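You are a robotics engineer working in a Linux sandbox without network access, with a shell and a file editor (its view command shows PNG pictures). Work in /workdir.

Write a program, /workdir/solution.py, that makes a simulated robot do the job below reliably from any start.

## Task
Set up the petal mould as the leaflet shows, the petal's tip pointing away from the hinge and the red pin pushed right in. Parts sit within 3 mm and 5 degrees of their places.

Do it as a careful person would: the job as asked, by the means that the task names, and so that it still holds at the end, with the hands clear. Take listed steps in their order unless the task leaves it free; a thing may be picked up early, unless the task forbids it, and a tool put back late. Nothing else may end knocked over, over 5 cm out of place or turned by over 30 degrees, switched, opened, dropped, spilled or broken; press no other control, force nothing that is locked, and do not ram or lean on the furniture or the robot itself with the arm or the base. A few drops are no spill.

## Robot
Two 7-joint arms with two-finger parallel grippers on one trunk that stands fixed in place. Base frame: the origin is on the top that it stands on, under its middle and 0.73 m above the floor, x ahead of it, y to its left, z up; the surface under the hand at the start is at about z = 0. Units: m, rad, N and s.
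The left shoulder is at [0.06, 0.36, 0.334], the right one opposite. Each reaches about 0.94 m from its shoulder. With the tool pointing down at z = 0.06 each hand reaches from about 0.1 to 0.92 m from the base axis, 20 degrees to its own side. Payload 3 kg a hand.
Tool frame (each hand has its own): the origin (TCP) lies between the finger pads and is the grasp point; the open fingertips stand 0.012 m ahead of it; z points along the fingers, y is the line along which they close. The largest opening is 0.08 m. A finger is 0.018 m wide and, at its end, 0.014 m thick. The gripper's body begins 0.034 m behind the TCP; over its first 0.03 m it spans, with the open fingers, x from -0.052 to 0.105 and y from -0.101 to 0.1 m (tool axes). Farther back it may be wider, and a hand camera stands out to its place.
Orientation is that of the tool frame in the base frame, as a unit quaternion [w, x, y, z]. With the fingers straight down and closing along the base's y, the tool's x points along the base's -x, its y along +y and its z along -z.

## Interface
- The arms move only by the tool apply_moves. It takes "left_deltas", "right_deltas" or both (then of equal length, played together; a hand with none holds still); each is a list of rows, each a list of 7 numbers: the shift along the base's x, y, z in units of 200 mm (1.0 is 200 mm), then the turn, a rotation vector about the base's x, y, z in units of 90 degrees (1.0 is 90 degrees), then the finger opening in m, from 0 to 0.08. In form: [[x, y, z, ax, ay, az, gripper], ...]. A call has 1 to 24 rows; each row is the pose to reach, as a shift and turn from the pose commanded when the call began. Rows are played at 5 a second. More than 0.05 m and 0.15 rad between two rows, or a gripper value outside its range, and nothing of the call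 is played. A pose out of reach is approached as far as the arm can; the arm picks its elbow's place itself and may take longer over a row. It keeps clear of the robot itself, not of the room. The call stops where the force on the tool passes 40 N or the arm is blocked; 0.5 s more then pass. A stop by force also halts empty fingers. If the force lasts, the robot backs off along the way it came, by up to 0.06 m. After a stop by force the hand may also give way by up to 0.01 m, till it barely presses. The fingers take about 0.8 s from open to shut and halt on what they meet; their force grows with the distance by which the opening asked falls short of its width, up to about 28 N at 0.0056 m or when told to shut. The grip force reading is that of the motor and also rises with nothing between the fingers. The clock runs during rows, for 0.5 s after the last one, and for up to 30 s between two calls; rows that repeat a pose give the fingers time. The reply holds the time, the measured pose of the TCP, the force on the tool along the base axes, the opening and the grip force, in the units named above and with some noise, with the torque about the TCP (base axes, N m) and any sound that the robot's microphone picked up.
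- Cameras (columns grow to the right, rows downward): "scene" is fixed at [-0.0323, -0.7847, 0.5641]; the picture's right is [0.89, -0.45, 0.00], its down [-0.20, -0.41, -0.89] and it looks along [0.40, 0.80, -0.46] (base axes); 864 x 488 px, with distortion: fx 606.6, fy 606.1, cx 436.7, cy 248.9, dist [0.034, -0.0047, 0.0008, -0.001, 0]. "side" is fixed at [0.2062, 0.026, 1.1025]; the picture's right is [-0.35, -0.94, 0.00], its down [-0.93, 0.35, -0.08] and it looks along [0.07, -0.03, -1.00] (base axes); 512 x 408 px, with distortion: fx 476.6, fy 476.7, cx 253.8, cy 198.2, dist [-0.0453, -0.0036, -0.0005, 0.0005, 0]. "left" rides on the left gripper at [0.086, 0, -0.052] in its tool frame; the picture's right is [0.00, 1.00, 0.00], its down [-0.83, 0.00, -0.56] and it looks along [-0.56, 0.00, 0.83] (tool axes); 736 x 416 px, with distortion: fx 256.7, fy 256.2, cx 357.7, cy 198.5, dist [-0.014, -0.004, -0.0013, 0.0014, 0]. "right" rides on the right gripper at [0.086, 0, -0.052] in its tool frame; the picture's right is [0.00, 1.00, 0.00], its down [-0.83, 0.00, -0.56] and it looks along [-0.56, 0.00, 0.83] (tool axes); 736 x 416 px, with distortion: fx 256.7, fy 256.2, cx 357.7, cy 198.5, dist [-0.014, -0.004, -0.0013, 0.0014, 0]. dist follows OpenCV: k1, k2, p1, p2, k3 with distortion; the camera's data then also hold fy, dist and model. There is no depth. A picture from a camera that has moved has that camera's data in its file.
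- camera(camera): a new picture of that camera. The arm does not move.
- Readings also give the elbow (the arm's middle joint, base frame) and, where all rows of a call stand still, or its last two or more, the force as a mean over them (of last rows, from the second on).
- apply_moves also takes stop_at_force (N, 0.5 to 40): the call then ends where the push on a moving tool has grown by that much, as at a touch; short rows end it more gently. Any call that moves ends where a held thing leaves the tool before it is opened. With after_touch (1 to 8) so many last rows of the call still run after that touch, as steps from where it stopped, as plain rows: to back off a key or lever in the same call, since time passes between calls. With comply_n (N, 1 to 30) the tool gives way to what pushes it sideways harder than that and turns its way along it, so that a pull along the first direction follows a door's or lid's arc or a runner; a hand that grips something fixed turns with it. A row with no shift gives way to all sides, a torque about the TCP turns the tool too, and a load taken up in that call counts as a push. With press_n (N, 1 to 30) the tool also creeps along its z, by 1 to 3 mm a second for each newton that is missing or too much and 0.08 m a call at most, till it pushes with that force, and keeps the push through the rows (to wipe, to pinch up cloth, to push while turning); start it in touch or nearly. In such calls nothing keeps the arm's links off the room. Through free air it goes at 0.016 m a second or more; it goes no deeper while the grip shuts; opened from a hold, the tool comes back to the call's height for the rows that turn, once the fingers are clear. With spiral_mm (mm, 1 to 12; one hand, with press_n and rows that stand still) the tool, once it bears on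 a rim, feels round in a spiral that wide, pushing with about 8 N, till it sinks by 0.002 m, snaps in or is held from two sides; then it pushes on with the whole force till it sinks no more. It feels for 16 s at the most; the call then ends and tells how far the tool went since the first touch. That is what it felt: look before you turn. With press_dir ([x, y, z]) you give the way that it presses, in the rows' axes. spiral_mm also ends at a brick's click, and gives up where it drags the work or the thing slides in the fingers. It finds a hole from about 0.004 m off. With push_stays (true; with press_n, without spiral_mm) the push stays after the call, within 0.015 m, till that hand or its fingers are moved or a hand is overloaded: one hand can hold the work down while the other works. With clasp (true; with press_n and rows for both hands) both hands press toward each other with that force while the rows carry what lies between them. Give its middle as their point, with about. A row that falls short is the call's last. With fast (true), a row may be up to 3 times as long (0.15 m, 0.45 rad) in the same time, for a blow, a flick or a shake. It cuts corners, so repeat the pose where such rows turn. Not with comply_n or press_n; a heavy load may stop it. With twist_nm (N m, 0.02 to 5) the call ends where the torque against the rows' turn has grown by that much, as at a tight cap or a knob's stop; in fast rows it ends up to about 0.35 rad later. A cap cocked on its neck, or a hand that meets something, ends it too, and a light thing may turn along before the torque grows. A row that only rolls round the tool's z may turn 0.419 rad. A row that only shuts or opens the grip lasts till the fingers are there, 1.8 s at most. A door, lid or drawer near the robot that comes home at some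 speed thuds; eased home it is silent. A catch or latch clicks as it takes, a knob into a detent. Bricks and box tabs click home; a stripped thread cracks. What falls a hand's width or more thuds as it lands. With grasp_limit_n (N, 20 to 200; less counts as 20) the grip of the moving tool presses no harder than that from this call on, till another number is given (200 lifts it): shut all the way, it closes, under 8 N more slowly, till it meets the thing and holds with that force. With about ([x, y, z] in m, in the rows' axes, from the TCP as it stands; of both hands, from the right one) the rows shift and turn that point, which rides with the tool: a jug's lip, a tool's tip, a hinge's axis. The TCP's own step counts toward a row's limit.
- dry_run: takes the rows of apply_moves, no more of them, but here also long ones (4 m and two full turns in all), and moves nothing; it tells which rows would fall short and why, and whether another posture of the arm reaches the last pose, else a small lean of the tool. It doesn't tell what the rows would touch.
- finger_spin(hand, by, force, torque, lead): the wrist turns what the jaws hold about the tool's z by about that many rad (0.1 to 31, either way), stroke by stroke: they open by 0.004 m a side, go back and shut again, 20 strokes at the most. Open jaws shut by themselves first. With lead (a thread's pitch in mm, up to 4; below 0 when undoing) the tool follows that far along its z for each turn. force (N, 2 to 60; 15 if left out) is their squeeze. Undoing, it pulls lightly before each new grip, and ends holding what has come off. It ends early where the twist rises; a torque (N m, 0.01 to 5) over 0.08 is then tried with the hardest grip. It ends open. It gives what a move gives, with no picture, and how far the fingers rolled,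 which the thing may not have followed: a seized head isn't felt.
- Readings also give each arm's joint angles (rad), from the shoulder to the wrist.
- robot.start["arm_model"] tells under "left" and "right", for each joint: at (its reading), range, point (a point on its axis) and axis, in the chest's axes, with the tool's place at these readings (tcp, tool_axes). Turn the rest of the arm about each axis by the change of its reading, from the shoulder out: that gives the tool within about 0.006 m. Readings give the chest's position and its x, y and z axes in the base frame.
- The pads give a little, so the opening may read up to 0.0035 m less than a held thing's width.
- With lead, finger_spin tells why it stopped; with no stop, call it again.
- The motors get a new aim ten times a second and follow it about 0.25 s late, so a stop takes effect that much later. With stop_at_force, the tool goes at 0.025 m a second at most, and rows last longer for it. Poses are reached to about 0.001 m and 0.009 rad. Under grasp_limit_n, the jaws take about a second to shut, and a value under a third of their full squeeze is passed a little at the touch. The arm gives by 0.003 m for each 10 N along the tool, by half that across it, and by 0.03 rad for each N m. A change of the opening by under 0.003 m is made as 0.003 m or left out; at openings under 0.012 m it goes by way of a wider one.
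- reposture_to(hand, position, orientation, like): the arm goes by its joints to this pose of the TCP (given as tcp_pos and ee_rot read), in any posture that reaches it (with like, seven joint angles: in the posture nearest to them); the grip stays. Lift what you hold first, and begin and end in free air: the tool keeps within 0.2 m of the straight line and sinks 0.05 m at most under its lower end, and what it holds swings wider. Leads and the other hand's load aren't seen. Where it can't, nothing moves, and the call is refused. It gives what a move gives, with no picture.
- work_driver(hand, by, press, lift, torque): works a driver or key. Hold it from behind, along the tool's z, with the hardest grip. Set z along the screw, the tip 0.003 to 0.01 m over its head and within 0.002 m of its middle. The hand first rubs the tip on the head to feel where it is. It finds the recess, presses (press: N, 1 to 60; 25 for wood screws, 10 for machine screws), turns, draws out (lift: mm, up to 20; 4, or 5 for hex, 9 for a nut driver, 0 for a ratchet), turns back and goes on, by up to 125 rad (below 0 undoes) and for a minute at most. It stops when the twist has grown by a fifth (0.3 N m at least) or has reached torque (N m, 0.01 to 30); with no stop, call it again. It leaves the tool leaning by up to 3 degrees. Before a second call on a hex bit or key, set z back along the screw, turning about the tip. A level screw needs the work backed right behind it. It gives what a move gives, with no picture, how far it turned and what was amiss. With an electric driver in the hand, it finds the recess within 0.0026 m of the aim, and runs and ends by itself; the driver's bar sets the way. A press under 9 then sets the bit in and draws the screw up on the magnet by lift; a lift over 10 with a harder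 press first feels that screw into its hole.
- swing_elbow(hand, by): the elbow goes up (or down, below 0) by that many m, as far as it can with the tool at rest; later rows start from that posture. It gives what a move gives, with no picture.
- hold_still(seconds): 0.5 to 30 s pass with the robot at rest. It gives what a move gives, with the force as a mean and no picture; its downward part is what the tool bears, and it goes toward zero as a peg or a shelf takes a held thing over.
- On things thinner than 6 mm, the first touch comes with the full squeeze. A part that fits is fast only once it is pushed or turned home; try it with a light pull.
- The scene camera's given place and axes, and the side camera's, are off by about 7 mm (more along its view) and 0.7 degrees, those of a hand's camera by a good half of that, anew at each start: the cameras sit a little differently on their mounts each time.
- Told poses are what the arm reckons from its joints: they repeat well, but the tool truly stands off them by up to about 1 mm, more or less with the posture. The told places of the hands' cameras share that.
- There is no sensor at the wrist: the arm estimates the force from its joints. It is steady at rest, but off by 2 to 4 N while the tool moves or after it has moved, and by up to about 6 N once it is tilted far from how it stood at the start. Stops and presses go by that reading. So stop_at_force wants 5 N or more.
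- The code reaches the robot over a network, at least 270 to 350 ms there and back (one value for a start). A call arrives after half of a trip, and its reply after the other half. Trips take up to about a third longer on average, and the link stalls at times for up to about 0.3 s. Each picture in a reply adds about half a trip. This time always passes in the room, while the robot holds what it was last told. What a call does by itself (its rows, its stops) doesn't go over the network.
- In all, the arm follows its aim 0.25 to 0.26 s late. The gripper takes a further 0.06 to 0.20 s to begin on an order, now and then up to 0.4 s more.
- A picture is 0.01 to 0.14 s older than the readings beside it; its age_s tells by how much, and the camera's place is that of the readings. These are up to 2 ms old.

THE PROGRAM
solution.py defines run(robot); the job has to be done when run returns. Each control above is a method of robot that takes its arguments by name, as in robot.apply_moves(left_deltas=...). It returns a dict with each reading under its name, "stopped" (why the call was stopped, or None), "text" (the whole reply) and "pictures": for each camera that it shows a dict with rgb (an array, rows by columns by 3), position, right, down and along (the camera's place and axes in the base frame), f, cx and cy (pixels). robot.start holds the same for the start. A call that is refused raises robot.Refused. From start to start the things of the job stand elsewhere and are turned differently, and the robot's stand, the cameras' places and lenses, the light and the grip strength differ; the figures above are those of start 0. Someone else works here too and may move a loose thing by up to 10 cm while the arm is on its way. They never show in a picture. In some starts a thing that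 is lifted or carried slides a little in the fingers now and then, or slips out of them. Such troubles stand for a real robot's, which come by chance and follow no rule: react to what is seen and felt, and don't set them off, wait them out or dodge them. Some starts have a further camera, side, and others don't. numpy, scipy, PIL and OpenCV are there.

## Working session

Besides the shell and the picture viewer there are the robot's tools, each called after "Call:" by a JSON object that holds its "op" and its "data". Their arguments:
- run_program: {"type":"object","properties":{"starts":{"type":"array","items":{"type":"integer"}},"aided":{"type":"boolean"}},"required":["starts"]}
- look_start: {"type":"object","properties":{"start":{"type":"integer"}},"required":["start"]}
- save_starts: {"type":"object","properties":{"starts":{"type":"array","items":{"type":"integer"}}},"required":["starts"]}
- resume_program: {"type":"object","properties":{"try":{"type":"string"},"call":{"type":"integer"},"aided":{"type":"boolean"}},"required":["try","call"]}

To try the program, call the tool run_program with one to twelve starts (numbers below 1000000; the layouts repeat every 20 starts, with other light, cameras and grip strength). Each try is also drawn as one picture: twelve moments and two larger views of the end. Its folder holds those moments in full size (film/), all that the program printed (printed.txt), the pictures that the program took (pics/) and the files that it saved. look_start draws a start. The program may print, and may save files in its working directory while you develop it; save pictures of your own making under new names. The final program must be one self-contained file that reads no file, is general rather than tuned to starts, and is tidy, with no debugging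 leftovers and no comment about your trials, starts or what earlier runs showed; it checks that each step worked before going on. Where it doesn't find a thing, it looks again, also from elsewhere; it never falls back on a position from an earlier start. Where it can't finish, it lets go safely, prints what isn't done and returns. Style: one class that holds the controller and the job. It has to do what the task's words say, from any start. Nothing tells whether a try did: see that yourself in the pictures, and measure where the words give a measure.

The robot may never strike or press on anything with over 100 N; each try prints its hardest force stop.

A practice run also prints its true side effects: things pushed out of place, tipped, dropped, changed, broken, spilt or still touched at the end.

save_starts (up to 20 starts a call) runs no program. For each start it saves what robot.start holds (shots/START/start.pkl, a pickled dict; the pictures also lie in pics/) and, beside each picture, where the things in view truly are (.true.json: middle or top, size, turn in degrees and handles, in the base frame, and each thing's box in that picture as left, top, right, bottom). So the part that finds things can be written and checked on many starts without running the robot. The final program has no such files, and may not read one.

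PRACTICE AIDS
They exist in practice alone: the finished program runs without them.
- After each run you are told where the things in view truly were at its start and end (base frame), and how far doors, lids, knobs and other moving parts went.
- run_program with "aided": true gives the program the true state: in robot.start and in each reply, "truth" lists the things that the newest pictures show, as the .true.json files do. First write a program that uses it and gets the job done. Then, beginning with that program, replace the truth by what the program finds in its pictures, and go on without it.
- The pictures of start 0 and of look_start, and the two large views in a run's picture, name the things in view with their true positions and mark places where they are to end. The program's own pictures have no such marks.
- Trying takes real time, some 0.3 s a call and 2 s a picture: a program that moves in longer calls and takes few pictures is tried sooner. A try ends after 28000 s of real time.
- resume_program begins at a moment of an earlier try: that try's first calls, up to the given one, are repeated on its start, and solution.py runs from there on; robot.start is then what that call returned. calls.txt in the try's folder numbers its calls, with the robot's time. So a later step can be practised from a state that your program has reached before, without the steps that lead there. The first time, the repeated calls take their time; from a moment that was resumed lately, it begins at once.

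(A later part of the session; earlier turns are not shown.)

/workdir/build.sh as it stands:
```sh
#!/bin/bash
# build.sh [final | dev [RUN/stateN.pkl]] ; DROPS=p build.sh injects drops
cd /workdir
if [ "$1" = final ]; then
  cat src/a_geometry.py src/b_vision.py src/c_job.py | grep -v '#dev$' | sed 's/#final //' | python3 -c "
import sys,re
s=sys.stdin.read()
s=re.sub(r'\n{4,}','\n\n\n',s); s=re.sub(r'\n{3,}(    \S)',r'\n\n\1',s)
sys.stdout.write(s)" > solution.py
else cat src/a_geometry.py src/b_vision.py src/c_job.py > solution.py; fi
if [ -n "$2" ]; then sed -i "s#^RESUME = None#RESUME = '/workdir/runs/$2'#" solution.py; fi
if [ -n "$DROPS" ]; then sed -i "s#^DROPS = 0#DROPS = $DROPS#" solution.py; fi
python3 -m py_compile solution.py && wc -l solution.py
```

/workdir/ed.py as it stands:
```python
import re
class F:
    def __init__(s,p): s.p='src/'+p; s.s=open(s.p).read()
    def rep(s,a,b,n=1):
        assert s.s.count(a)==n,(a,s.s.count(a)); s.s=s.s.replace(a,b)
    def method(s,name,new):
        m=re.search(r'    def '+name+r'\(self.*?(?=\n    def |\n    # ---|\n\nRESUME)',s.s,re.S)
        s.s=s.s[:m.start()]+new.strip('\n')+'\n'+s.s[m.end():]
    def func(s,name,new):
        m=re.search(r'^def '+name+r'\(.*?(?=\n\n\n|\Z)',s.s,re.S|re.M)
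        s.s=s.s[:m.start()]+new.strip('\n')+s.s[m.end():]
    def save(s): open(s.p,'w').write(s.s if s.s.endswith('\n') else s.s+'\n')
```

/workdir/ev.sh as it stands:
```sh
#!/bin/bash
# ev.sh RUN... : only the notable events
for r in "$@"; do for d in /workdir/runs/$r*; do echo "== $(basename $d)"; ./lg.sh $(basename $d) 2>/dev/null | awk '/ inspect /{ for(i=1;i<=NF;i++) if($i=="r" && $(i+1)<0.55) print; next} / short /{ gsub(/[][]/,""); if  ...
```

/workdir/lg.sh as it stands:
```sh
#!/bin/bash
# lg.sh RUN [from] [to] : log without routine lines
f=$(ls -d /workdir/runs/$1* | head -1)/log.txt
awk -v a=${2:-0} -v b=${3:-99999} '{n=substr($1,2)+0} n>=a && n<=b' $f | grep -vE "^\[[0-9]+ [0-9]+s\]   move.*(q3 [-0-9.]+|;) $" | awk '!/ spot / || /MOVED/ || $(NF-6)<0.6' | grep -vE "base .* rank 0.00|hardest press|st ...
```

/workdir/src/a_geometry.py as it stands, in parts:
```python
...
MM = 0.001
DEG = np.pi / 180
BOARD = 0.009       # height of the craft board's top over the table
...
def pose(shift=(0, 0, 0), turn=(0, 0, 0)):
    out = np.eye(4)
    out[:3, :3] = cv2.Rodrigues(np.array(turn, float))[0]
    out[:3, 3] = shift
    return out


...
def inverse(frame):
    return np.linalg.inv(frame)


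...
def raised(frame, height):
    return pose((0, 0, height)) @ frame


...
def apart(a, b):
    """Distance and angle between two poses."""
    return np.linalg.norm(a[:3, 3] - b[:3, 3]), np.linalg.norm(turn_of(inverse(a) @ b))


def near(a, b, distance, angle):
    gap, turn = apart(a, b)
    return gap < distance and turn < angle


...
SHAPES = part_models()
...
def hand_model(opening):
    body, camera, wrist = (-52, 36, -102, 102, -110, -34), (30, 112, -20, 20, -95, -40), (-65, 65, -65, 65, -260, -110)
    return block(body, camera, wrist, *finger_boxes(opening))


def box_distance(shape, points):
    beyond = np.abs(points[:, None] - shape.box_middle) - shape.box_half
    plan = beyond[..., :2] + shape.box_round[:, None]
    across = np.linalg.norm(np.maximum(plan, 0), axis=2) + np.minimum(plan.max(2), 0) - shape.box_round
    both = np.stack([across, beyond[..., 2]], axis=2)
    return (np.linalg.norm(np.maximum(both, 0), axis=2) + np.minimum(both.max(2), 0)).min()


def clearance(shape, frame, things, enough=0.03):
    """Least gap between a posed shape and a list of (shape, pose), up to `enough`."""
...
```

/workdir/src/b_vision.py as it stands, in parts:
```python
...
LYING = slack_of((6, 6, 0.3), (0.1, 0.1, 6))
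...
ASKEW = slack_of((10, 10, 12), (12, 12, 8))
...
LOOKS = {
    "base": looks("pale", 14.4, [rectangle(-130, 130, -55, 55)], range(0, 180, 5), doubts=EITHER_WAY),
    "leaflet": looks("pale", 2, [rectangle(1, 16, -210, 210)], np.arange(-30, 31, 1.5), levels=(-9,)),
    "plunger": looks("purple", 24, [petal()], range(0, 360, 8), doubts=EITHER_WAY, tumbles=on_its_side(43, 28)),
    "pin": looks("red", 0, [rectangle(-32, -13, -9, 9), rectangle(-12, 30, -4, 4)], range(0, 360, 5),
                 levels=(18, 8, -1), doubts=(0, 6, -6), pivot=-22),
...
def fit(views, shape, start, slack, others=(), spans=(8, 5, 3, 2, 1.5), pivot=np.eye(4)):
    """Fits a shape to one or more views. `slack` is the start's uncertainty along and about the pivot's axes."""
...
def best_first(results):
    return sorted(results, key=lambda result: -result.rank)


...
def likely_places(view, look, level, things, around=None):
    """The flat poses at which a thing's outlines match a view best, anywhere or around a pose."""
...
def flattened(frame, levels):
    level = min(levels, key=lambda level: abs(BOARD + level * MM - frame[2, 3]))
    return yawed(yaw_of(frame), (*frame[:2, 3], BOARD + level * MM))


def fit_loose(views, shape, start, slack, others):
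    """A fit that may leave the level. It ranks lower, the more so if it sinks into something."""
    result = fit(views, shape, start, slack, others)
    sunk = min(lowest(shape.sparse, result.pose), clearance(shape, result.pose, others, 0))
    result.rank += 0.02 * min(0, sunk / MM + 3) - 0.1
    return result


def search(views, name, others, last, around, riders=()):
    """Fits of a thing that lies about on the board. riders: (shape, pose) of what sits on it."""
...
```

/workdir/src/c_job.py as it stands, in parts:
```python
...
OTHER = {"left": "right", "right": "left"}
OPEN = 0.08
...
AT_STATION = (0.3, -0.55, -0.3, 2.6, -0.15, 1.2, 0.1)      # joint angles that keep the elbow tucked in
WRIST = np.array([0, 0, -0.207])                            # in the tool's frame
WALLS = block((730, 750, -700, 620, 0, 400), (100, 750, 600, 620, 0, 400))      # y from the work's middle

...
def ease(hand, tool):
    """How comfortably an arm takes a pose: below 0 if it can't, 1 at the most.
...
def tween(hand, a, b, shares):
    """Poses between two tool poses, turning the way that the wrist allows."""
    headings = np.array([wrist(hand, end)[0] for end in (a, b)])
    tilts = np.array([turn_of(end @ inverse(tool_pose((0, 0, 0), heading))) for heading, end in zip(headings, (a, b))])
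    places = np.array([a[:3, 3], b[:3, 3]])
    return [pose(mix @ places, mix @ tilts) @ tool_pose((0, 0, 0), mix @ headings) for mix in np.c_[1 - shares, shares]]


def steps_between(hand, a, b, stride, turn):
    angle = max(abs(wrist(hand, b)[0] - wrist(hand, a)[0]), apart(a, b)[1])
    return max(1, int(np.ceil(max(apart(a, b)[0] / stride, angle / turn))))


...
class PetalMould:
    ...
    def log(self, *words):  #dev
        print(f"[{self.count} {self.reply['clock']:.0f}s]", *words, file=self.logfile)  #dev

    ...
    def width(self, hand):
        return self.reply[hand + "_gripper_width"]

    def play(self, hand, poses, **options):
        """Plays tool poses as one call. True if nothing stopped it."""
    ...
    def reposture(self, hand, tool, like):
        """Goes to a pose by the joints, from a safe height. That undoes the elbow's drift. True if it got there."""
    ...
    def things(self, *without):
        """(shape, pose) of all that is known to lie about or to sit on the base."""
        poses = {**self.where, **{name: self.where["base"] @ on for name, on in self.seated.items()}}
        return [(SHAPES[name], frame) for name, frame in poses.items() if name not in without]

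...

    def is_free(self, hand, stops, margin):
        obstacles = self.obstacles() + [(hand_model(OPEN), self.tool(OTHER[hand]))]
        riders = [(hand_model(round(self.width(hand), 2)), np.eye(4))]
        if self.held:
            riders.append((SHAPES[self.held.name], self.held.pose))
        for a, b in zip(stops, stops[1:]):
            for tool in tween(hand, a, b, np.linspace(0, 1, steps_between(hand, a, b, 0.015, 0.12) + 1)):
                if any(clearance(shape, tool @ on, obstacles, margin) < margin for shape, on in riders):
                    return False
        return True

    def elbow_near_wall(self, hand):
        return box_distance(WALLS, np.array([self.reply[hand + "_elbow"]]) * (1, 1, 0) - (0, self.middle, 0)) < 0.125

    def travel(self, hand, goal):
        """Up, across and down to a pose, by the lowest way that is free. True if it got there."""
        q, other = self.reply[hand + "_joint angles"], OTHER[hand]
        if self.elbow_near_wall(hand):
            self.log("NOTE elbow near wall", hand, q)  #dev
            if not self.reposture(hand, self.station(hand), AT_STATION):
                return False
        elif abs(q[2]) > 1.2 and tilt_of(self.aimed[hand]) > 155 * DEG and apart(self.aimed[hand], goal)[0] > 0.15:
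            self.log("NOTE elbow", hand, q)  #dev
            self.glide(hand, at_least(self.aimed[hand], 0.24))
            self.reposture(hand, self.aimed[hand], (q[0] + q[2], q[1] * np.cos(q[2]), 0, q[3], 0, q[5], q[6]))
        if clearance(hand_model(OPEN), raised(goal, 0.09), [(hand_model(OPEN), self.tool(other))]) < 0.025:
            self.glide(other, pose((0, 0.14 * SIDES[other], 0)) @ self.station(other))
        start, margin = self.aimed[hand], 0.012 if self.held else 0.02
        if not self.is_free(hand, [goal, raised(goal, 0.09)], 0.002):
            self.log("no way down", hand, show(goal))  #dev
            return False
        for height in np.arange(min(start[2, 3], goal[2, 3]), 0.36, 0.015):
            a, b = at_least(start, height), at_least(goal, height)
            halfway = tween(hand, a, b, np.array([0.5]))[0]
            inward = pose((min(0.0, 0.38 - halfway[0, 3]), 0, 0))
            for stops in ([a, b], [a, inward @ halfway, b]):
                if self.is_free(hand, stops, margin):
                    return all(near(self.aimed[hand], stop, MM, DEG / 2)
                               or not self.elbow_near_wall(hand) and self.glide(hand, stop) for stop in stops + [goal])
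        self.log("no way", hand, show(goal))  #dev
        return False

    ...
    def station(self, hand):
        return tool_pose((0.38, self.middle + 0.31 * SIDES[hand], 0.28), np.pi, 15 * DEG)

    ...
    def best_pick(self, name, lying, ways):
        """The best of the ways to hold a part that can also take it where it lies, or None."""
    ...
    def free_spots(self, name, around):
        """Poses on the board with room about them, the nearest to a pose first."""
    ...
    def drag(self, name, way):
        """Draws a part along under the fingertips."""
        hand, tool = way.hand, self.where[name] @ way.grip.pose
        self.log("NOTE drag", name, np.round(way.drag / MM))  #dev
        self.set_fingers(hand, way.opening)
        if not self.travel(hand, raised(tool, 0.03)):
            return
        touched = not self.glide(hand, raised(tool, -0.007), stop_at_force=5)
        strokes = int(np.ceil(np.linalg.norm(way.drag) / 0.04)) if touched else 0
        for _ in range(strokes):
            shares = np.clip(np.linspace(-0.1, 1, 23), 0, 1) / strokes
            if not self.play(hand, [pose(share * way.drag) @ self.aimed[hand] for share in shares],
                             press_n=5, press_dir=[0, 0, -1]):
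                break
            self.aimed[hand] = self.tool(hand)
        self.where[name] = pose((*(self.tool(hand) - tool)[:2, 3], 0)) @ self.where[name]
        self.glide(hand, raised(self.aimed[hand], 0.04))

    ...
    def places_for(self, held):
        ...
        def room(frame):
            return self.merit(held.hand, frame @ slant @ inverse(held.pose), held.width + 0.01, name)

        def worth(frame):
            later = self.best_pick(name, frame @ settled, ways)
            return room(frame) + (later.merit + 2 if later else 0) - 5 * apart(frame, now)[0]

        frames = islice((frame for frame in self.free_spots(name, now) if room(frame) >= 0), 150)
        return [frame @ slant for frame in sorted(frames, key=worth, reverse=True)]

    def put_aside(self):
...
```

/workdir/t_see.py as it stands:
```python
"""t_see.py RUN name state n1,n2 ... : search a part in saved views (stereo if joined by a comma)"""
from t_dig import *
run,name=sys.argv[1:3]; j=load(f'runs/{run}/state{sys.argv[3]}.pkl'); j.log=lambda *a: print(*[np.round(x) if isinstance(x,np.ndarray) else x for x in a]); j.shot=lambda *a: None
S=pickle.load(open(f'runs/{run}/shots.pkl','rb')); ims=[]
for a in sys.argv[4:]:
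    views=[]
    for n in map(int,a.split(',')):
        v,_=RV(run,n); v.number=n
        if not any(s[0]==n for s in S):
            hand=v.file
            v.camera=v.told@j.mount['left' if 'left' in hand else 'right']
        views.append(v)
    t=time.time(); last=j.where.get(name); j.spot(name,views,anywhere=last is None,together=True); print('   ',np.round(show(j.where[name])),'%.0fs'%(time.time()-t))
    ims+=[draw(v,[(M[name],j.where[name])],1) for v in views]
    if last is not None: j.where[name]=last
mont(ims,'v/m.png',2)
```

```bash
cd /workdir && python3 - <<'E'
from ed import F
f=F('b_vision.py')
f.func('search_askew','''
def search_askew(views, name, others, around):
    """Fits of a part that lies at a slant, on its side, or on top of the mould."""
    look, shape = LOOKS[name], SHAPES[name]
    places = [place for level in (8, 28, 50, 75, 105)
              for place in likely_places(views[-1], look, BOARD + level * MM, (), around)[:2]]
    slants = [pose(turn=np.array(turn) * DEG) for turn in ((0, 0, 0), (20, 0, 0), (-20, 0, 0), (0, 14, 0), (0, -14, 0))]
    starts = [place @ doubt @ slant for place, doubt, slant in product(places, look.doubts, slants)]
    rough = [fit(views, shape, start, ASKEW, others, (10, 6, 4)) for start in starts]
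    shifts = [pose((0, share * shape.points[:, 1].max(), 0)) for share in np.linspace(-1, 1, 5)]
    starts = [flattened(place, (0,)) @ shift @ doubt @ tumble
              for place, shift, doubt, tumble in product(places[:3], shifts, look.doubts, look.tumbles)]
    rough += [fit(views, shape, start, LYING, others, (10, 6, 4), inverse(start) @ pose(start[:3, 3]))
              for start in starts]
    return [fit_loose(views, shape, result.pose, ASKEW, others) for result in best_first(rough)[:6]]
''')
f.save()
E
./build.sh;  python3 t_see.py 028_start94 grid 138 162,164 167,169 172 158 2>&1 | tail -9
```

```text
1768 solution.py
spot grid 164 [404. 291.  48.  86.  90.] rank 0.32 e 0.43 c 0.99 s 1.00 MOVED
    [410. 289.  20.  86.  26.] 22s
spot grid 169 [420. 291.  36.  86.  89.] rank 0.19 e 0.35 c 0.82 s 0.99 MOVED
    [410. 289.  20.  86.  26.] 16s
spot grid 172 [405. 291.  34.  86.  89.] rank 0.55 e 0.82 c 0.80 s 1.00 MOVED
    [405. 291.  34.  86.  89.] 10s
spot grid 158 [405. 291.  35.  86.  89.] rank 0.57 e 0.82 c 0.82 s 1.00 MOVED
    [405. 291.  35.  86.  89.] 10s
```

```bash
cd /workdir && ./build.sh dev 028_start94/state138.pkl; sed -n 155,160p runs/028_start94/calls.txt | cut -c1-100
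```

```text
1768 solution.py
155 424.4 s apply_moves
156 428.0 s reposture_to
157 429.4 s apply_moves
158 429.7 s camera
159 430.2 s camera
160 464.6 s apply_moves
```

Call:
{"op": "resume_program", "data": {"try": "runs/028_start94", "call": 157}}

```text
start 94: the program ran to its end; ended at 1453 s after 343 calls; force stops 1, the hardest at 40 N; side effects: pressed on wallx+ with the arm or base; picture: runs/029_start94/film.png
truly, at the start (base frame, m): drain grid middle [0.365, 0.32, 0.023], turned -90.0 degrees; wire sieve plate middle [0.365, -0.26, 0.022], turned -90.0 degrees; petal deckle middle [0.486, 0.326, 0.019], turned 51.0 degrees; petal plunger middle [0.45, 0.129, 0.033], turned -90.0 degrees; press lever middle [0.465, -0.247, 0.03], turned -90.0 degrees; hinge pin middle [0.452, -0.07, 0.027], turned -90.0 degrees; iron weight middle [0.487, -0.011, 0.022], turned -70.0 degrees; petal mould leaflet middle [0.625, 0.03, 0.133], turned -90.0 degrees; blue craft board middle [0.35, 0.03, 0.014], turned -90.0 degrees; mould base middle [0.275, 0.035, 0.063], turned -90.0 degrees
truly, at the end (base frame, m): drain grid middle [0.308, 0.297, 0.013], turned 90.0 degrees; wire sieve plate middle [0.365, -0.26, 0.022], turned -90.0 degrees; petal deckle middle [0.487, 0.326, 0.019], turned 52.0 degrees; petal plunger middle [0.45, 0.129, 0.033], turned -90.0 degrees; press lever middle [0.465, -0.247, 0.03], turned -90.0 degrees; hinge pin middle [0.452, -0.07, 0.027], turned -90.0 degrees; iron weight middle [0.487, -0.011, 0.022], turned -70.0 degrees; mould base middle [0.275, 0.035, 0.063], turned -90.0 degrees; blue craft board middle [0.35, 0.03, 0.014], turned -90.0 degrees; petal mould leaflet middle [0.625, 0.03,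 0.133], turned -90.0 degrees
Stopped: the grid could not be put in. Not in place: grid, sieve, deckle, plunger, lever, pin, weight
```

```bash
cd /workdir && ./lg.sh 029_start94 | grep -vE "reposture|state saved" | sed -E 's/ err \[[^]]*\]//' | cut -c1-190 | head -70
```

```text
140 spot grid 139 [405.4,290.7,34.4,70.2,65.9,67] r 0.57 e 0.81 c 0.82 s 1.00 MOVED
140 NOTE study grid
144 spot grid 144 [404.7,291.2,36,70.9,66.3,67] r 0.55 e 0.76 c 0.85 s 1.00 
144 way grid left [3,31.1,4,90.3,-0.2,-0.2] 0.024 1.8 ROUGH
152 check [-1,-0.2,0.1,0.5,-0.1,-0.3] r 0.61 e 0.84 c 0.73 s 1.00
155 aside grid False
155 NOTE put aside grid [297.5,367.5,29,34.8,-35.2,-85]
160 held slid [1.6,-1,3,0.5,0,-0.1] r 0.85 e 0.93 c 0.99 s 0.71
169 spot grid 168 [302.5,365.8,8.5,0,0,90.4] r 0.79 e 0.85 c 1.00 s 1.00 MOVED
169 NOTE study grid
170 no way down right [252.5,365.8,251.5,-122,-122,-10.7]
171 no way down right [302.5,365.8,251.5,-122,-122,-10.7]
174 NOTE study grid
177 TEXT left hand out of reach,approached as far as the arm can: row 2 (row 2: the arm would meet the robot's body; short by 0.01 m and 0.0 rad)
177 way grid left [0,0,22.5,-116.4,-116.4,-20.5] 0.03 -0.4 
180 TEXT left hand out of reach,approached as far as the arm can: row 2 (row 2: the arm would meet the robot's body; short by 0.006 m and 0.0 rad)
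180 NOTE drag grid [   0. -100.    0.]
183 move left 5 [303.2,364.9,31.2,0.7,-160.1,0] F [0,-2.8,2.9] w 0.0299 STOP row 4  force on the tool passed its limit at 40 N (the readings
188 move left 8 [302.8,265.7,176.7,0.5,-161,-0.8] F [0,-1.4,0.5] w 0.0299 STOP row 7  arm was blocked (forearm on something outside); t
188 TEXT the left forearm leant on something,up to 49 N
188 NOTE elbow near wall left [1.154,-0.668,-0.972,2.897,-0.485,1.068,0.717]
189 move left 5 [302.2,265.9,195.7,0.3,-161,-0.8] F [0,-1.9,0.9] w 0.0299 STOP row 4  arm was blocked (forearm on something outside); the co
189 TEXT the left forearm leant on something,up to 17 N
190 TEXT the left forearm leant on something,up to 5 N
192 spot grid 191 [308.4,296,8.5,0,0,90.2] r 0.86 e 0.92 c 1.00 s 1.00 MOVED
192 NOTE study grid
193 move left 11 [303.3,268.2,196.3,0.2,-160.9,-1] F [-0.3,-2.8,1.8] w 0.0799 STOP row 2  arm was blocked; the commanded pose is now th
193 TEXT the left forearm leant on something,up to 31 N
193 no way down right [308.4,246,251.6,179.3,0,15.7]
194 move left 11 [316.9,306.6,210.5,0.2,-161.6,-0.8] F [0,-1.9,2.3] w 0.0799 STOP row 4  arm was blocked; the commanded pose is now the
194 TEXT the left forearm leant on something,up to 63 N
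194 no way down right [308.4,296,251.6,179.3,0,15.7]
194 way grid left [0,0,22.5,-116.4,-116.4,-20.5] 0.03 -0.4 
200 way grid left [0,0,22.5,-116.4,116.4,20.5] 0.03 -0.4 
201 TEXT left hand out of reach,approached as far as the arm can: row 6 (row 6: the arm would meet the robot's body; short by 0.002 m and 0.122 rad)
202 TEXT left hand out of reach,approached as far as the arm can: row 2 (row 2: the arm would meet the robot's body; short by 0.0 m and 0.105 rad)
203 move left 7 [294.9,283.1,144.3,-41.3,-164.8,-5.3] F [-1,-1.3,0.5] w 0.0799 STOP row 4  arm was blocked (forearm on something outsi
203 TEXT the left forearm leant on something,up to 592 N
203 NOTE elbow near wall left [1.091,-0.677,-0.984,3.025,-0.796,0.922,0.401]
204 move left 6 [294.6,283.4,152.1,-41.5,-164.9,-5.3] F [-1,-2.1,0.5] w 0.0799 STOP row 3  arm was blocked (forearm on something outside)
204 TEXT the left forearm leant on something,up to 41 N
206 NOTE study grid
207 move left 11 [305.5,310.1,168.2,-36.1,-165.6,-4.8] F [-1,-1.5,1] w 0.0799 STOP row 4  arm was blocked; the commanded pose is no
207 TEXT the left forearm leant on something,up to 39 N
207 no way down right [257.7,295.8,251.6,-122,-122,-10.7]
213 way grid left [0,0,22.5,-116.4,116.4,20.5] 0.03 -0.4 
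216 move left 17 [360.2,419.7,273.2,-72,-156.5,4.5] F [0.4,-0.2,0.5] w 0.0799 STOP row 11  arm was blocked; the commanded pose is now the
216 TEXT the left forearm leant on something,up to 39 N
217 TEXT left hand out of reach,approached as far as the arm can: row 13 (row 13: the arm would meet the robot's body; short by 0.01 m and 0.105 rad)
222 NOTE study grid
228 way grid left [0,0,22.5,-116.4,-116.4,-20.5] 0.03 -0.4 
236 way grid left [0,0,22.5,-116.4,116.4,20.5] 0.03 -0.4 
239 TEXT left hand out of reach,approached as far as the arm can: row 4 (row 4: the arm would meet the robot's body; short by 0.002 m and 0.122 rad)
240 TEXT left hand out of reach,approached as far as the arm can: row 2 (row 2: the arm would meet the robot's body; short by 0.003 m and 0.122 rad)
241 TEXT left hand out of reach,approached as far as the arm can: row 1 (row 1: the arm would meet the robot's body; short by 0.01 m and 0.0 rad)
241 NOTE elbow left [-0.614,-1.344,1.548,3.033,1.534,1.319,-2.285]
242 TEXT left hand out of reach,approached as far as the arm can: row 1 (row 1: the arm would meet the robot's body; short by 0.01 m and 0.0 rad)
243 TEXT left hand out of reach,approached as far as the arm can: row 1 (row 1: the arm would meet the robot's body; short by 0.01 m and 0.0 rad)
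244 TEXT left hand out of reach,approached as far as the arm can: row 5 (row 5: the arm would meet the robot's body; short by 0.006 m and 0.052 rad)
246 NOTE study grid
249 TEXT right hand out of reach,approached as far as the arm can: row 7 (row 7: the arm would meet the other arm; short by 0.009 m and 0.052 rad)
249 NOTE elbow right [2.688,-0.689,-1.517,2.206,-0.824,1.134,-0.586]
252 TEXT right hand out of reach,approached as far as the arm can: row 1 (row 1: the arm would meet the other arm; short by 0.01 m and 0.035 rad)
252 way grid left [0,0,22.5,-116.4,-116.4,-20.5] 0.03 -0.4 
257 way grid left [0,0,22.5,-116.4,116.4,20.5] 0.03 -0.4 
260 TEXT left hand out of reach,approached as far as the arm can: row 4 (row 4: the arm would meet the robot's body; short by 0.001 m and 0.087 rad)
261 TEXT left hand out of reach,approached as far as the arm can: row 2 (row 2: the arm would meet the robot's body; short by 0.003 m and 0.105 rad)
262 TEXT left hand out of reach,approached as far as the arm can: row 1 (row 1: the arm would meet the robot's body; short by 0.01 m and 0.0 rad)
262 NOTE elbow left [-0.616,-1.344,1.548,3.032,1.534,1.319,-2.327]
263 TEXT left hand out of reach,approached as far as the arm can: row 1 (row 1: the arm would meet the robot's body; short by 0.01 m and 0.0 rad)
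```

```bash
cd /workdir && awk '{n=substr($1,2)+0} n>=153 && n<=205' runs/029_start94/log.txt | grep -E "move left|reposture left" | sed -E 's/ err \[[^]]*\] F \[[^]]*\] w [0-9.]*//; s/, /,/g; s/^\[([0-9]+) [0-9]+s\] +/\1 /; s/\.[0-9]([],])/\1/g;s/move left //' | cut -c1-125
```

```text
153 4 [409,293,67,-131,-122,0] q [0.59,0.13,-0.34,2.84,0.22,0,-1.61] elbow [173,318,638] ; 
154 1 [409,293,67,-131,-123,1] q [0.57,0.13,-0.33,2.84,0.25,0,-1.63] elbow [173,318,638] ; 
155 4 [409,293,86,-131,-123,1] q [0.61,0.04,-0,2.85,0.09,0.26,-1.51] elbow [152,335,646] ; 
156 5 [409,293,123,-131,-123,1] q [0.67,-0.12,-0.52,2.86,-0.14,0,-1.36] elbow [112,371,656] ; 
157 17 [363,328,124,-3,-157,0] q [0.49,-0.09,-0.42,2.75,0,0.87,0.04] elbow [118,366,655] ; 
158 17 [317,364,123,100,-101,-41] q [0.41,0.07,-0.42,2.64,0.01,1.23,1.53] elbow [162,352,644] ; 
159 5 [317,364,79,100,-101,-41] q [0.47,0.22,-0.45,2.63,0.09,1,1.48] elbow [203,328,626] ; 
161 4 [319,365,78,100,-100,-42] q [0.46,0.23,-0.45,2.62,0.09,1.11,1.47] elbow [206,327,624] ; 
162 4 [318,365,58,100,-100,-42] q [0.46,0,-0.43,2,0.13,1.06,1.44] elbow [224,318,613] ; 
163 1 [318,365,58,100,-100,-42] q [0.46,0,-0.43,2,0.13,1.06,1.44] elbow [224,318,613] ; 
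164 5 [347,365,87,100,-100,-42] q [0.45,0.26,-0.44,2.53,0,1.17,1.46] elbow [214,324,620] ; 
165 7 [347,366,210,100,-101,-42] q [0.45,-0.08,-0.46,2,-0.04,1,1.59] elbow [118,373,655] ; 
166 reposture left [0,0,-0,0,0,-0] q [0,-0,-0.25,2.66,-0,1.24,0.14] ; 
167 1 [380,344,279,0,-164,-0] q [0,-0,-0.25,2.66,-0,1.24,0.14] elbow [-11,404,650] ; 
170 8 [379,484,280,0,-164,-0] q [0.13,-0.46,-0.44,2,-0.27,1.24,-0.12] elbow [-8,405,650] ; 
171 4 [379,484,280,-0,-164,-0] q [0.13,-0.46,-0.44,2,-0.27,1.24,-0.12] elbow [-8,405,650] ; 
172 reposture left [-0,-0,0,-0,0,-0] q [0.28,-0.49,-0.22,2.66,-0.09,1.23,0.14] ; 
175 10 [301,416,91,-0,-170,0] q [0.69,-0.36,-1.16,3.03,-0.79,0.58,0.31] elbow [45,471,641] ; 
177 5 [302,401,91,-0,-170,0] q [0.78,-0.41,-1.23,3.03,-0.86,0.61,0] elbow [44,486,635] ; 
178 4 [302,416,91,0,-170,0] q [0.74,-0.39,-1.23,3.02,-0.84,0,0.35] elbow [42,481,637] ; 
180 5 [302,396,91,0,-170,0] q [0,-0.41,-1.23,3.04,-0.85,0.61,0.43] elbow [46,486,635] ; 
181 1 [302,396,91,0,-170,0] q [0,-0.41,-1.23,3.04,-0.85,0.61,0.43] elbow [46,486,635] ; 
182 5 [302,365,60,0,-160,-0] q [1.53,-0.19,-1,2.95,-0.46,0.57,0] elbow [139,435,642] ; 
183 5 [303,364,31,0,-160,-0] q [1.99,-0,-2.22,2,-0.67,0,0.45] elbow [177,461,622] ; stopped in row 4 (left hand): the force o
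184 23 [303,331,31,0,-160,-0] q [2.05,-0.32,-2.19,2,-0.66,0,0.55] elbow [187,458,619] ; 
185 23 [302,298,31,0,-160,-0] q [2.13,-0.36,-2.17,2.89,-0.66,0,0.64] elbow [200,454,614] ; 
186 23 [303,265,31,0,-160,-0] q [2.22,-0,-2.16,2.87,-0.65,0,0.74] elbow [214,449,608] ; 
187 5 [303,265,70,0,-160,-0] q [1.78,-0.32,-1.66,2.91,-0.46,0.61,0.62] elbow [162,445,632] ; 
188 8 [302,265,176,0,-161,-0] q [1.15,-0.67,-0.97,2,-0.48,1.07,0.72] elbow [58,533,611] ; stopped in row 7 (left hand): the a
189 5 [302,265,195,0,-161,-0] q [1.12,-0.72,-0.92,2.88,-0.47,1.14,0.73] elbow [45,543,604] ; stopped in row 4 (left hand): th
190 1 [302,266,195,0,-161,-0] q [1.12,-0.72,-0.92,2.88,-0.47,1.14,0.73] elbow [45,543,604] ; 
193 11 [303,268,196,0,-160,-1] q [1.07,-0.69,-0.86,2.88,-0.42,1.13,0.68] elbow [39,530,612] ; stopped in row 2 (left hand): t
194 11 [316,306,210,0,-161,-0] q [0.97,-0.74,-0.87,2.86,-0.48,1.21,0] elbow [13,539,603] ; stopped in row 4 (left hand): the 
195 7 [308,245,101,-0,-170,-0] q [1.26,-0,-1.04,3,-0.45,0.52,0.69] elbow [111,433,648] ; 
197 4 [308,245,107,-0,-170,-0] q [1.24,-0.33,-1.02,3,-0.47,0.55,0] elbow [106,442,647] ; 
198 5 [308,295,106,-0,-170,-0] q [1.05,-0,-1.05,3.03,-0.63,0,0.64] elbow [79,470,641] ; 
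199 4 [308,295,92,-0,-170,-0] q [1.12,-0.31,-1.11,3.03,-0.58,0.51,0.61] elbow [100,448,646] ; 
201 17 [307,288,94,-37,-168,2] q [1.22,-0.41,-1.25,3.03,-0.83,0.54,0.35] elbow [98,483,634] ; 
202 15 [307,288,94,-37,-168,2] q [1.22,-0.41,-1.25,3.03,-0.83,0.54,0.36] elbow [98,483,634] ; 
203 7 [294,283,144,-41,-164,-5] q [1.09,-0.68,-0.98,3.02,-0,0.92,0] elbow [46,536,609] ; stopped in row 4 (left hand): the ar
204 6 [294,283,152,-41,-164,-5] q [1.03,-0.68,-0,3.03,-0.74,0.93,0.36] elbow [34,529,612] ; stopped in row 3 (left hand): the
```

```bash
cd /workdir && sed -n 204,208p runs/029_start94/calls.txt | cut -c1-80; cat > solution.py <<'E'
import numpy as np
def run(robot):
    def p(tag, r):
        print(tag, r["clock"], np.round(r["left_tcp_pos"],4), np.round(r["left_ee_rot"],3), np.round(r["left_joint angles"],2), np.round(r["left_elbow"],3), r["stopped"], [l for l in r["text"].split("\n") if not l.startswith(("clock","left_","right_","chest","hardest","stops"))])
    p("start", robot.start)
    p("swing", robot.swing_elbow(hand="left", by=0.1))
    p("swing", robot.swing_elbow(hand="left", by=0.1))
    for k in range(3):
        p("up", robot.apply_moves(left_deltas=[[0,0,0.08*(i+1),0,0,0,0.03] for i in range(3)]))
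    p("swing", robot.swing_elbow(hand="left", by=0.1))
E
```

```text
204 588.3 s apply_moves
205 593.8 s apply_moves
206 595.7 s apply_moves
207 598.5 s apply_moves
208 600.1 s apply_moves
```

Call:
{"op": "resume_program", "data": {"try": "runs/029_start94", "call": 206}}

```text
start 94: the program ran to its end; ended at 604 s after 6 calls; force stops 1, the hardest at 40 N; side effects: none; picture: runs/030_start94/film.png
truly, at the start (base frame, m): drain grid middle [0.365, 0.32, 0.023], turned -90.0 degrees; wire sieve plate middle [0.365, -0.26, 0.022], turned -90.0 degrees; petal deckle middle [0.486, 0.326, 0.019], turned 51.0 degrees; petal plunger middle [0.45, 0.129, 0.033], turned -90.0 degrees; press lever middle [0.465, -0.247, 0.03], turned -90.0 degrees; hinge pin middle [0.452, -0.07, 0.027], turned -90.0 degrees; iron weight middle [0.487, -0.011, 0.022], turned -70.0 degrees; petal mould leaflet middle [0.625, 0.03, 0.133], turned -90.0 degrees; blue craft board middle [0.35, 0.03, 0.014], turned -90.0 degrees; mould base middle [0.275, 0.035, 0.063], turned -90.0 degrees
truly, at the end (base frame, m): drain grid middle [0.308, 0.297, 0.013], turned 90.0 degrees; wire sieve plate middle [0.365, -0.26, 0.022], turned -90.0 degrees; petal deckle middle [0.487, 0.326, 0.019], turned 52.0 degrees; petal plunger middle [0.45, 0.129, 0.033], turned -90.0 degrees; press lever middle [0.465, -0.247, 0.03], turned -90.0 degrees; hinge pin middle [0.452, -0.07, 0.027], turned -90.0 degrees; iron weight middle [0.487, -0.011, 0.022], turned -70.0 degrees; mould base middle [0.275, 0.035, 0.063], turned -90.0 degrees; blue craft board middle [0.35, 0.03, 0.014], turned -90.0 degrees; petal mould leaflet middle [0.625, 0.03, 0.133], turned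 -90.0 degrees
start 595.7 [0.3035 0.2657 0.0708] [-0.173 -0.005  0.985  0.001] [ 1.78 -0.32 -1.66  2.91 -0.46  0.61  0.62] [0.162 0.445 0.632] None ["left joints allow a turn about the tool's z of: [4.712, -1.745]"]
swing 597.2 [0.3036 0.2653 0.0708] [-0.173 -0.005  0.985  0.001] [ 1.78 -0.13 -1.53  2.93 -0.08  0.56  0.35] [0.149 0.38  0.648] None ['left hand out of reach, approached as far as the arm can: row 1']
swing 598.3 [0.3035 0.2652 0.0708] [-0.173 -0.005  0.985  0.001] [ 1.78 -0.13 -1.53  2.93 -0.08  0.56  0.35] [0.149 0.38  0.648] None ['left hand out of reach, approached as far as the arm can: row 1']
up 599.8 [0.3033 0.2655 0.1183] [-0.171 -0.005  0.985  0.001] [ 1.26 -0.39 -1.09  2.93 -0.37  0.78  0.58] [0.103 0.464 0.641] None ["left joints allow a turn about the tool's z of: [4.887, -1.745]"]
up 601.2 [0.3032 0.2658 0.1673] [-0.171 -0.005  0.985  0.001] [ 1.11 -0.59 -0.93  2.91 -0.41  1.01  0.65] [0.06  0.509 0.625] None ["left joints allow a turn about the tool's z of: [4.887, -1.745]"]
up 602.6 [0.3032 0.2654 0.2145] [-0.172 -0.005  0.985  0.001] [ 1.06 -0.73 -0.83  2.86 -0.39  1.2   0.69] [0.031 0.537 0.607] None ["left joints allow a turn about the tool's z of: [4.887, -1.745]"]
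swing 604.2 [0.3032 0.2651 0.2148] [-0.173 -0.005  0.985  0.001] [ 0.69 -0.57 -0.42  2.87 -0.11  1.13  0.44] [-0.001  0.453  0.641] None ['left hand out of reach, approached as far as the arm can: row 1']
```

```bash
cd /workdir && cat > elb.py <<'E'
import re,sys,glob,numpy as np
for d in sorted(sum([glob.glob('runs/'+a+'*') for a in sys.argv[1:]],[])):
    try: L=open(d+'/log.txt').read().split('\n')
    except: continue
    mid=[float(re.search(r'\[([-\d.]+), ([-\d.]+)',l.split('] ',1)[1].split('] ',1)[1]).group(2)) for l in L if 'calibrated' in l]
    mid=mid[0] if mid else 35
    rows=[]
    for l in L:
        m=re.search(r'^\[(\d+).*move left (\d+) \[(.*?)\].* q \[(.*?)\] elbow \[(.*?)\]',l)
        if m: rows.append((int(m.group(1)),eval(m.group(3)),eval(m.group(4)),eval(m.group(5))))
    if not rows: continue
    g=np.array([mid+600-r[3][1] for r in rows]); q3=np.array([r[2][2] for r in rows])
    i=g.argmin(); k=abs(q3).argmax()
    print(d[5:],'mid',round(mid),'min gap',round(g[i]),'@',rows[i][0],np.round(rows[i][1][:3]),'q3',q3[i],'| n<200:',(g<200).sum(),'n<170',(g<170).sum(),'| max q3',q3[k],'n>0.9:',(abs(q3)>0.9).sum(),'of',len(g))
E
python3 elb.py 021 023 028
```

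```text
021_start80 mid 34 min gap 230 @ 127 [380. 350. 280.] q3 -0.26 | n<200: 0 n<170 0 | max q3 0.69 n>0.9: 0 of 79
021_start83 mid -15 min gap 186 @ 101 [380. 296. 280.] q3 -0.18 | n<200: 1 n<170 0 | max q3 0.66 n>0.9: 0 of 97
021_start85 mid 34 min gap 228 @ 111 [380. 338. 280.] q3 -0.26 | n<200: 0 n<170 0 | max q3 0.61 n>0.9: 0 of 102
021_start88 mid 35 min gap 231 @ 45 [380. 342. 280.] q3 -0.25 | n<200: 0 n<170 0 | max q3 0.6 n>0.9: 0 of 95
023_start84 mid 35 min gap 215 @ 37 [364. 266. 210.] q3 -0.24 | n<200: 0 n<170 0 | max q3 -0.39 n>0.9: 0 of 88
023_start87 mid 35 min gap 233 @ 95 [380. 350. 280.] q3 -0.24 | n<200: 0 n<170 0 | max q3 0.56 n>0.9: 0 of 88
023_start89 mid 35 min gap 210 @ 38 [364. 294. 210.] q3 -0.27 | n<200: 0 n<170 0 | max q3 -0.43 n>0.9: 0 of 93
023_start90 mid 34 min gap 230 @ 119 [380. 347. 280.] q3 -0.25 | n<200: 0 n<170 0 | max q3 0.48 n>0.9: 0 of 168
023_start91 mid 35 min gap 231 @ 159 [380. 347. 280.] q3 -0.26 | n<200: 0 n<170 0 | max q3 0.43 n>0.9: 0 of 80
028_start92 mid 34 min gap 203 @ 304 [395. 230. 267.] q3 -0.31 | n<200: 0 n<170 0 | max q3 -0.55 n>0.9: 0 of 133
028_start93 mid 35 min gap 230 @ 136 [380. 482. 279.] q3 -0.44 | n<200: 0 n<170 0 | max q3 -0.56 n>0.9: 0 of 122
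028_start94 mid 35 min gap 206 @ 275 [394. 292. 200.] q3 -0.48 | n<200: 0 n<170 0 | max q3 2.15 n>0.9: 14 of 149
028_start95 mid 35 min gap 211 @ 180 [377. 244. 206.] q3 -0.37 | n<200: 0 n<170 0 | max q3 -0.63 n>0.9: 0 of 164
028_start96 mid 134 min gap 300 @ 14 [276. 129. 210.] q3 -0.07 | n<200: 0 n<170 0 | max q3 -0.53 n>0.9: 0 of 132
028_start97 mid 36 min gap 231 @ 39 [359. 206. 210.] q3 -0.19 | n<200: 0 n<170 0 | max q3 -0.46 n>0.9: 0 of 155
```

```bash
cd /workdir && python3 - <<'E'
from ed import F
f=F('c_job.py')
f.rep("(100, 750, 600, 620, 0, 400))","(-200, 750, 600, 620, 0, 400))")
f.method('glide','''
    def elbow_room(self, hand):
        return box_distance(WALLS, np.array([self.reply[hand + "_elbow"]]) * (1, 1, 0) - (0, self.middle, 0))

    def glide(self, hand, goal, **options):
        """A straight move that starts and ends gently. True if it got there.

        While the elbow drifts towards a wall, the move goes in short pieces and the elbow is swung back.
        """
        pieces = np.inf
        while pieces > 1:
            if self.elbow_room(hand) < 0.17:
                self.reply = self.robot.swing_elbow(hand=hand, by=0.1)
                self.count += 1  #dev
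                self.log("NOTE swung", hand, self.reply[hand + "_elbow"])  #dev
            drifting = self.elbow_room(hand) < 0.16 + 0.12 * abs(self.reply[hand + "_joint angles"][2])
            steps = steps_between(hand, self.aimed[hand], goal, 0.032, 0.12)
            pieces = steps if drifting else -(-steps // 21)
            rise = np.arange(1, -(-steps // pieces) + 3)
            shares = np.cumsum(np.minimum(np.minimum(rise, rise[::-1]), 3))
            poses = tween(hand, self.aimed[hand], goal, np.r_[shares / shares[-1], 1] / pieces)
            if not self.play(hand, poses, **options) or not near(self.tool(hand), poses[-1], 5 * MM, 3 * DEG):
                return False
        return True

    def touch(self, hand, goal):
        """Creeps towards a pose. True if the hand met something on the way."""
        return not self.play(hand, tween(hand, self.aimed[hand], goal, np.arange(1, 13) / 12), stop_at_force=5)
''')
f.method('is_free','''
    def is_free(self, hand, stops, margin):
        """True if the arm can go through the stops, and the hand and its load keep a margin from all things."""
        obstacles = self.obstacles() + [(hand_model(OPEN), self.tool(OTHER[hand]))]
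        riders = [(hand_model(round(self.width(hand), 2)), np.eye(4))]
        if self.held:
            riders.append((SHAPES[self.held.name], self.held.pose))
        least_ease = min(0.0, ease(hand, self.aimed[hand])) - 0.4
        for a, b in zip(stops, stops[1:]):
            for tool in tween(hand, a, b, np.linspace(0, 1, steps_between(hand, a, b, 0.015, 0.12) + 1)):
                if ease(hand, tool) < least_ease or any(
                        clearance(shape, tool @ on, obstacles, margin) < margin for shape, on in riders):
                    return False
        return True
''')
import re
m=re.search(r'    def elbow_near_wall\(self.*?(?=    def travel)',f.s,re.S); f.s=f.s[:m.start()]+f.s[m.end():]
f.rep('''        if self.elbow_near_wall(hand):
            self.log("NOTE elbow near wall", hand, q)  #dev
            if not self.reposture(hand, self.station(hand), AT_STATION):
                return False
        elif abs(q[2])''','''        if abs(q[2])''')
f.rep('''            inward = pose((min(0.0, 0.38 - halfway[0, 3]), 0, 0))
            for stops in ([a, b], [a, inward @ halfway, b]):
                if self.is_free(hand, stops, margin):
                    return all(near(self.aimed[hand], stop, MM, DEG / 2)
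                               or not self.elbow_near_wall(hand) and self.glide(hand, stop) for stop in stops + [goal])
''','''            for stops in ([a, b], [a, pose((0.38 - halfway[0, 3], 0, 0)) @ halfway, b]):
                if self.is_free(hand, stops, margin):
                    return all(near(self.aimed[hand], stop, MM, DEG / 2) or self.glide(hand, stop)
                               for stop in stops + [goal])
''')
f.rep('''        touched = not self.glide(hand, raised(tool, -0.007), stop_at_force=5)
''','''        touched = self.touch(hand, raised(tool, 0.007)) or self.touch(hand, raised(tool, -0.007))
''')
f.rep('''        def worth(frame):
            later = self.best_pick(name, frame @ settled, ways)
            return room(frame) + (later.merit + 2 if later else 0) - 5 * apart(frame, now)[0]

        frames = islice((frame for frame in self.free_spots(name, now) if room(frame) >= 0), 150)
        return [frame @ slant for frame in sorted(frames, key=worth, reverse=True)]
''','''        def next_grip(frame):
            return self.best_pick(name, frame @ settled, ways)

        def roomy():
            return (frame for frame in self.free_spots(name, now) if room(frame) >= 0)

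        handy = sorted(islice(filter(next_grip, roomy()), 80),
                       key=lambda frame: 5 * apart(frame, now)[0] - room(frame) - next_grip(frame).merit)
        return [frame @ slant for frame in handy or islice(roomy(), 20)]
''')
f.save()
E
./build.sh dev 028_start94/state138.pkl
```

```text
1781 solution.py
```

Call:
{"op": "resume_program", "data": {"try": "runs/028_start94", "call": 157}}

```text
start 94: the program ran to its end; ended at 1191 s after 354 calls; force stops 0; side effects: none; picture: runs/031_start94/film.png
truly, at the start (base frame, m): drain grid middle [0.365, 0.32, 0.023], turned -90.0 degrees; wire sieve plate middle [0.365, -0.26, 0.022], turned -90.0 degrees; petal deckle middle [0.486, 0.326, 0.019], turned 51.0 degrees; petal plunger middle [0.45, 0.129, 0.033], turned -90.0 degrees; press lever middle [0.465, -0.247, 0.03], turned -90.0 degrees; hinge pin middle [0.452, -0.07, 0.027], turned -90.0 degrees; iron weight middle [0.487, -0.011, 0.022], turned -70.0 degrees; petal mould leaflet middle [0.625, 0.03, 0.133], turned -90.0 degrees; blue craft board middle [0.35, 0.03, 0.014], turned -90.0 degrees; mould base middle [0.275, 0.035, 0.063], turned -90.0 degrees
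truly, at the end (base frame, m): drain grid middle [0.27, 0.005, 0.033], turned 91.0 degrees; wire sieve plate middle [0.27, 0.005, 0.04], turned -89.0 degrees; petal deckle middle [0.271, 0.006, 0.053], turned -89.0 degrees; petal plunger middle [0.271, 0.006, 0.067], turned -90.0 degrees; press lever middle [0.27, 0.017, 0.112], turned -90.0 degrees; hinge pin middle [0.265, 0.109, 0.102], turned -89.0 degrees; iron weight middle [0.271, -0.076, 0.123], turned 96.0 degrees; mould base middle [0.271, 0.01, 0.063], turned -89.0 degrees; blue craft board middle [0.35, 0.03, 0.014], turned -90.0 degrees; petal mould leaflet middle [0.625, 0.03, 0.133], turned -90.0 degrees
```

```bash
cd /workdir && ./ev.sh 031; grep -E " base " runs/031_start94/log.txt | awk '{print $1,$5,$6}' | tr -d '[,' | awk '{if (NR==1|| ($3-p)^2>4) print; p=$3}'
```

```text
== 031_start94
140 spot grid [405,290,34,70,66,66] r 0.57 M
140 NOTE study grid
144 way grid left [3,31,4,90,-0,-0] 0.024 1.8 ROUGH
155 aside grid False
155 NOTE put aside grid [297,367,28,35,-35,-84]
169 spot grid [305,367,8,0,0,89] r 0.81 M
169 NOTE study grid
170 no way down right [255,367,251,-122,-122,-10]
171 no way down right [305,367,251,-122,-122,-10]
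175 NOTE swung left [0.054,0.4759,0.639]
176 TEXT left hand out of reach,approached as far as the arm can: row 3 (row 3: the arm would meet the robot's
177 NOTE swung left [0.0588,0.4889,0.6338]
178 TEXT left hand out of reach,approached as far as the arm can: row 2 (row 2: the arm would meet the robot's
179 NOTE drag grid [  -1. -100.    0.]
181 NOTE swung left [0.0588,0.4889,0.6338]
183 NOTE swung left [0.109,0.4001,0.654]
195 spot grid [308,292,8,0,0,89] r 0.81 M
195 NOTE study grid
200 no way down left [307,242,251,179,-1,15]
200 no way down left [308,292,251,179,-1,15]
204 NOTE study grid
216 no way down left [307,242,251,179,-0,15]
216 no way down left [308,292,251,179,-0,15]
220 spot base [270,9,8,0,0,-89] r 0.84 M
220 NOTE study grid
232 NOTE drag grid [ -0. -40.   0.]
400 short 5.2 0.6 0.5
414 pinched 0.0537 28.4
435 aside weight [477,7,9,0,0,0]
458 move right 17 [415,-31,111,67,-166,1] w 0.0014 held thing left the tool
465 spot weight [431,-20,9,0,0,-0] r 0.94 M
220 220 270.5
259 270.0 9.4
```

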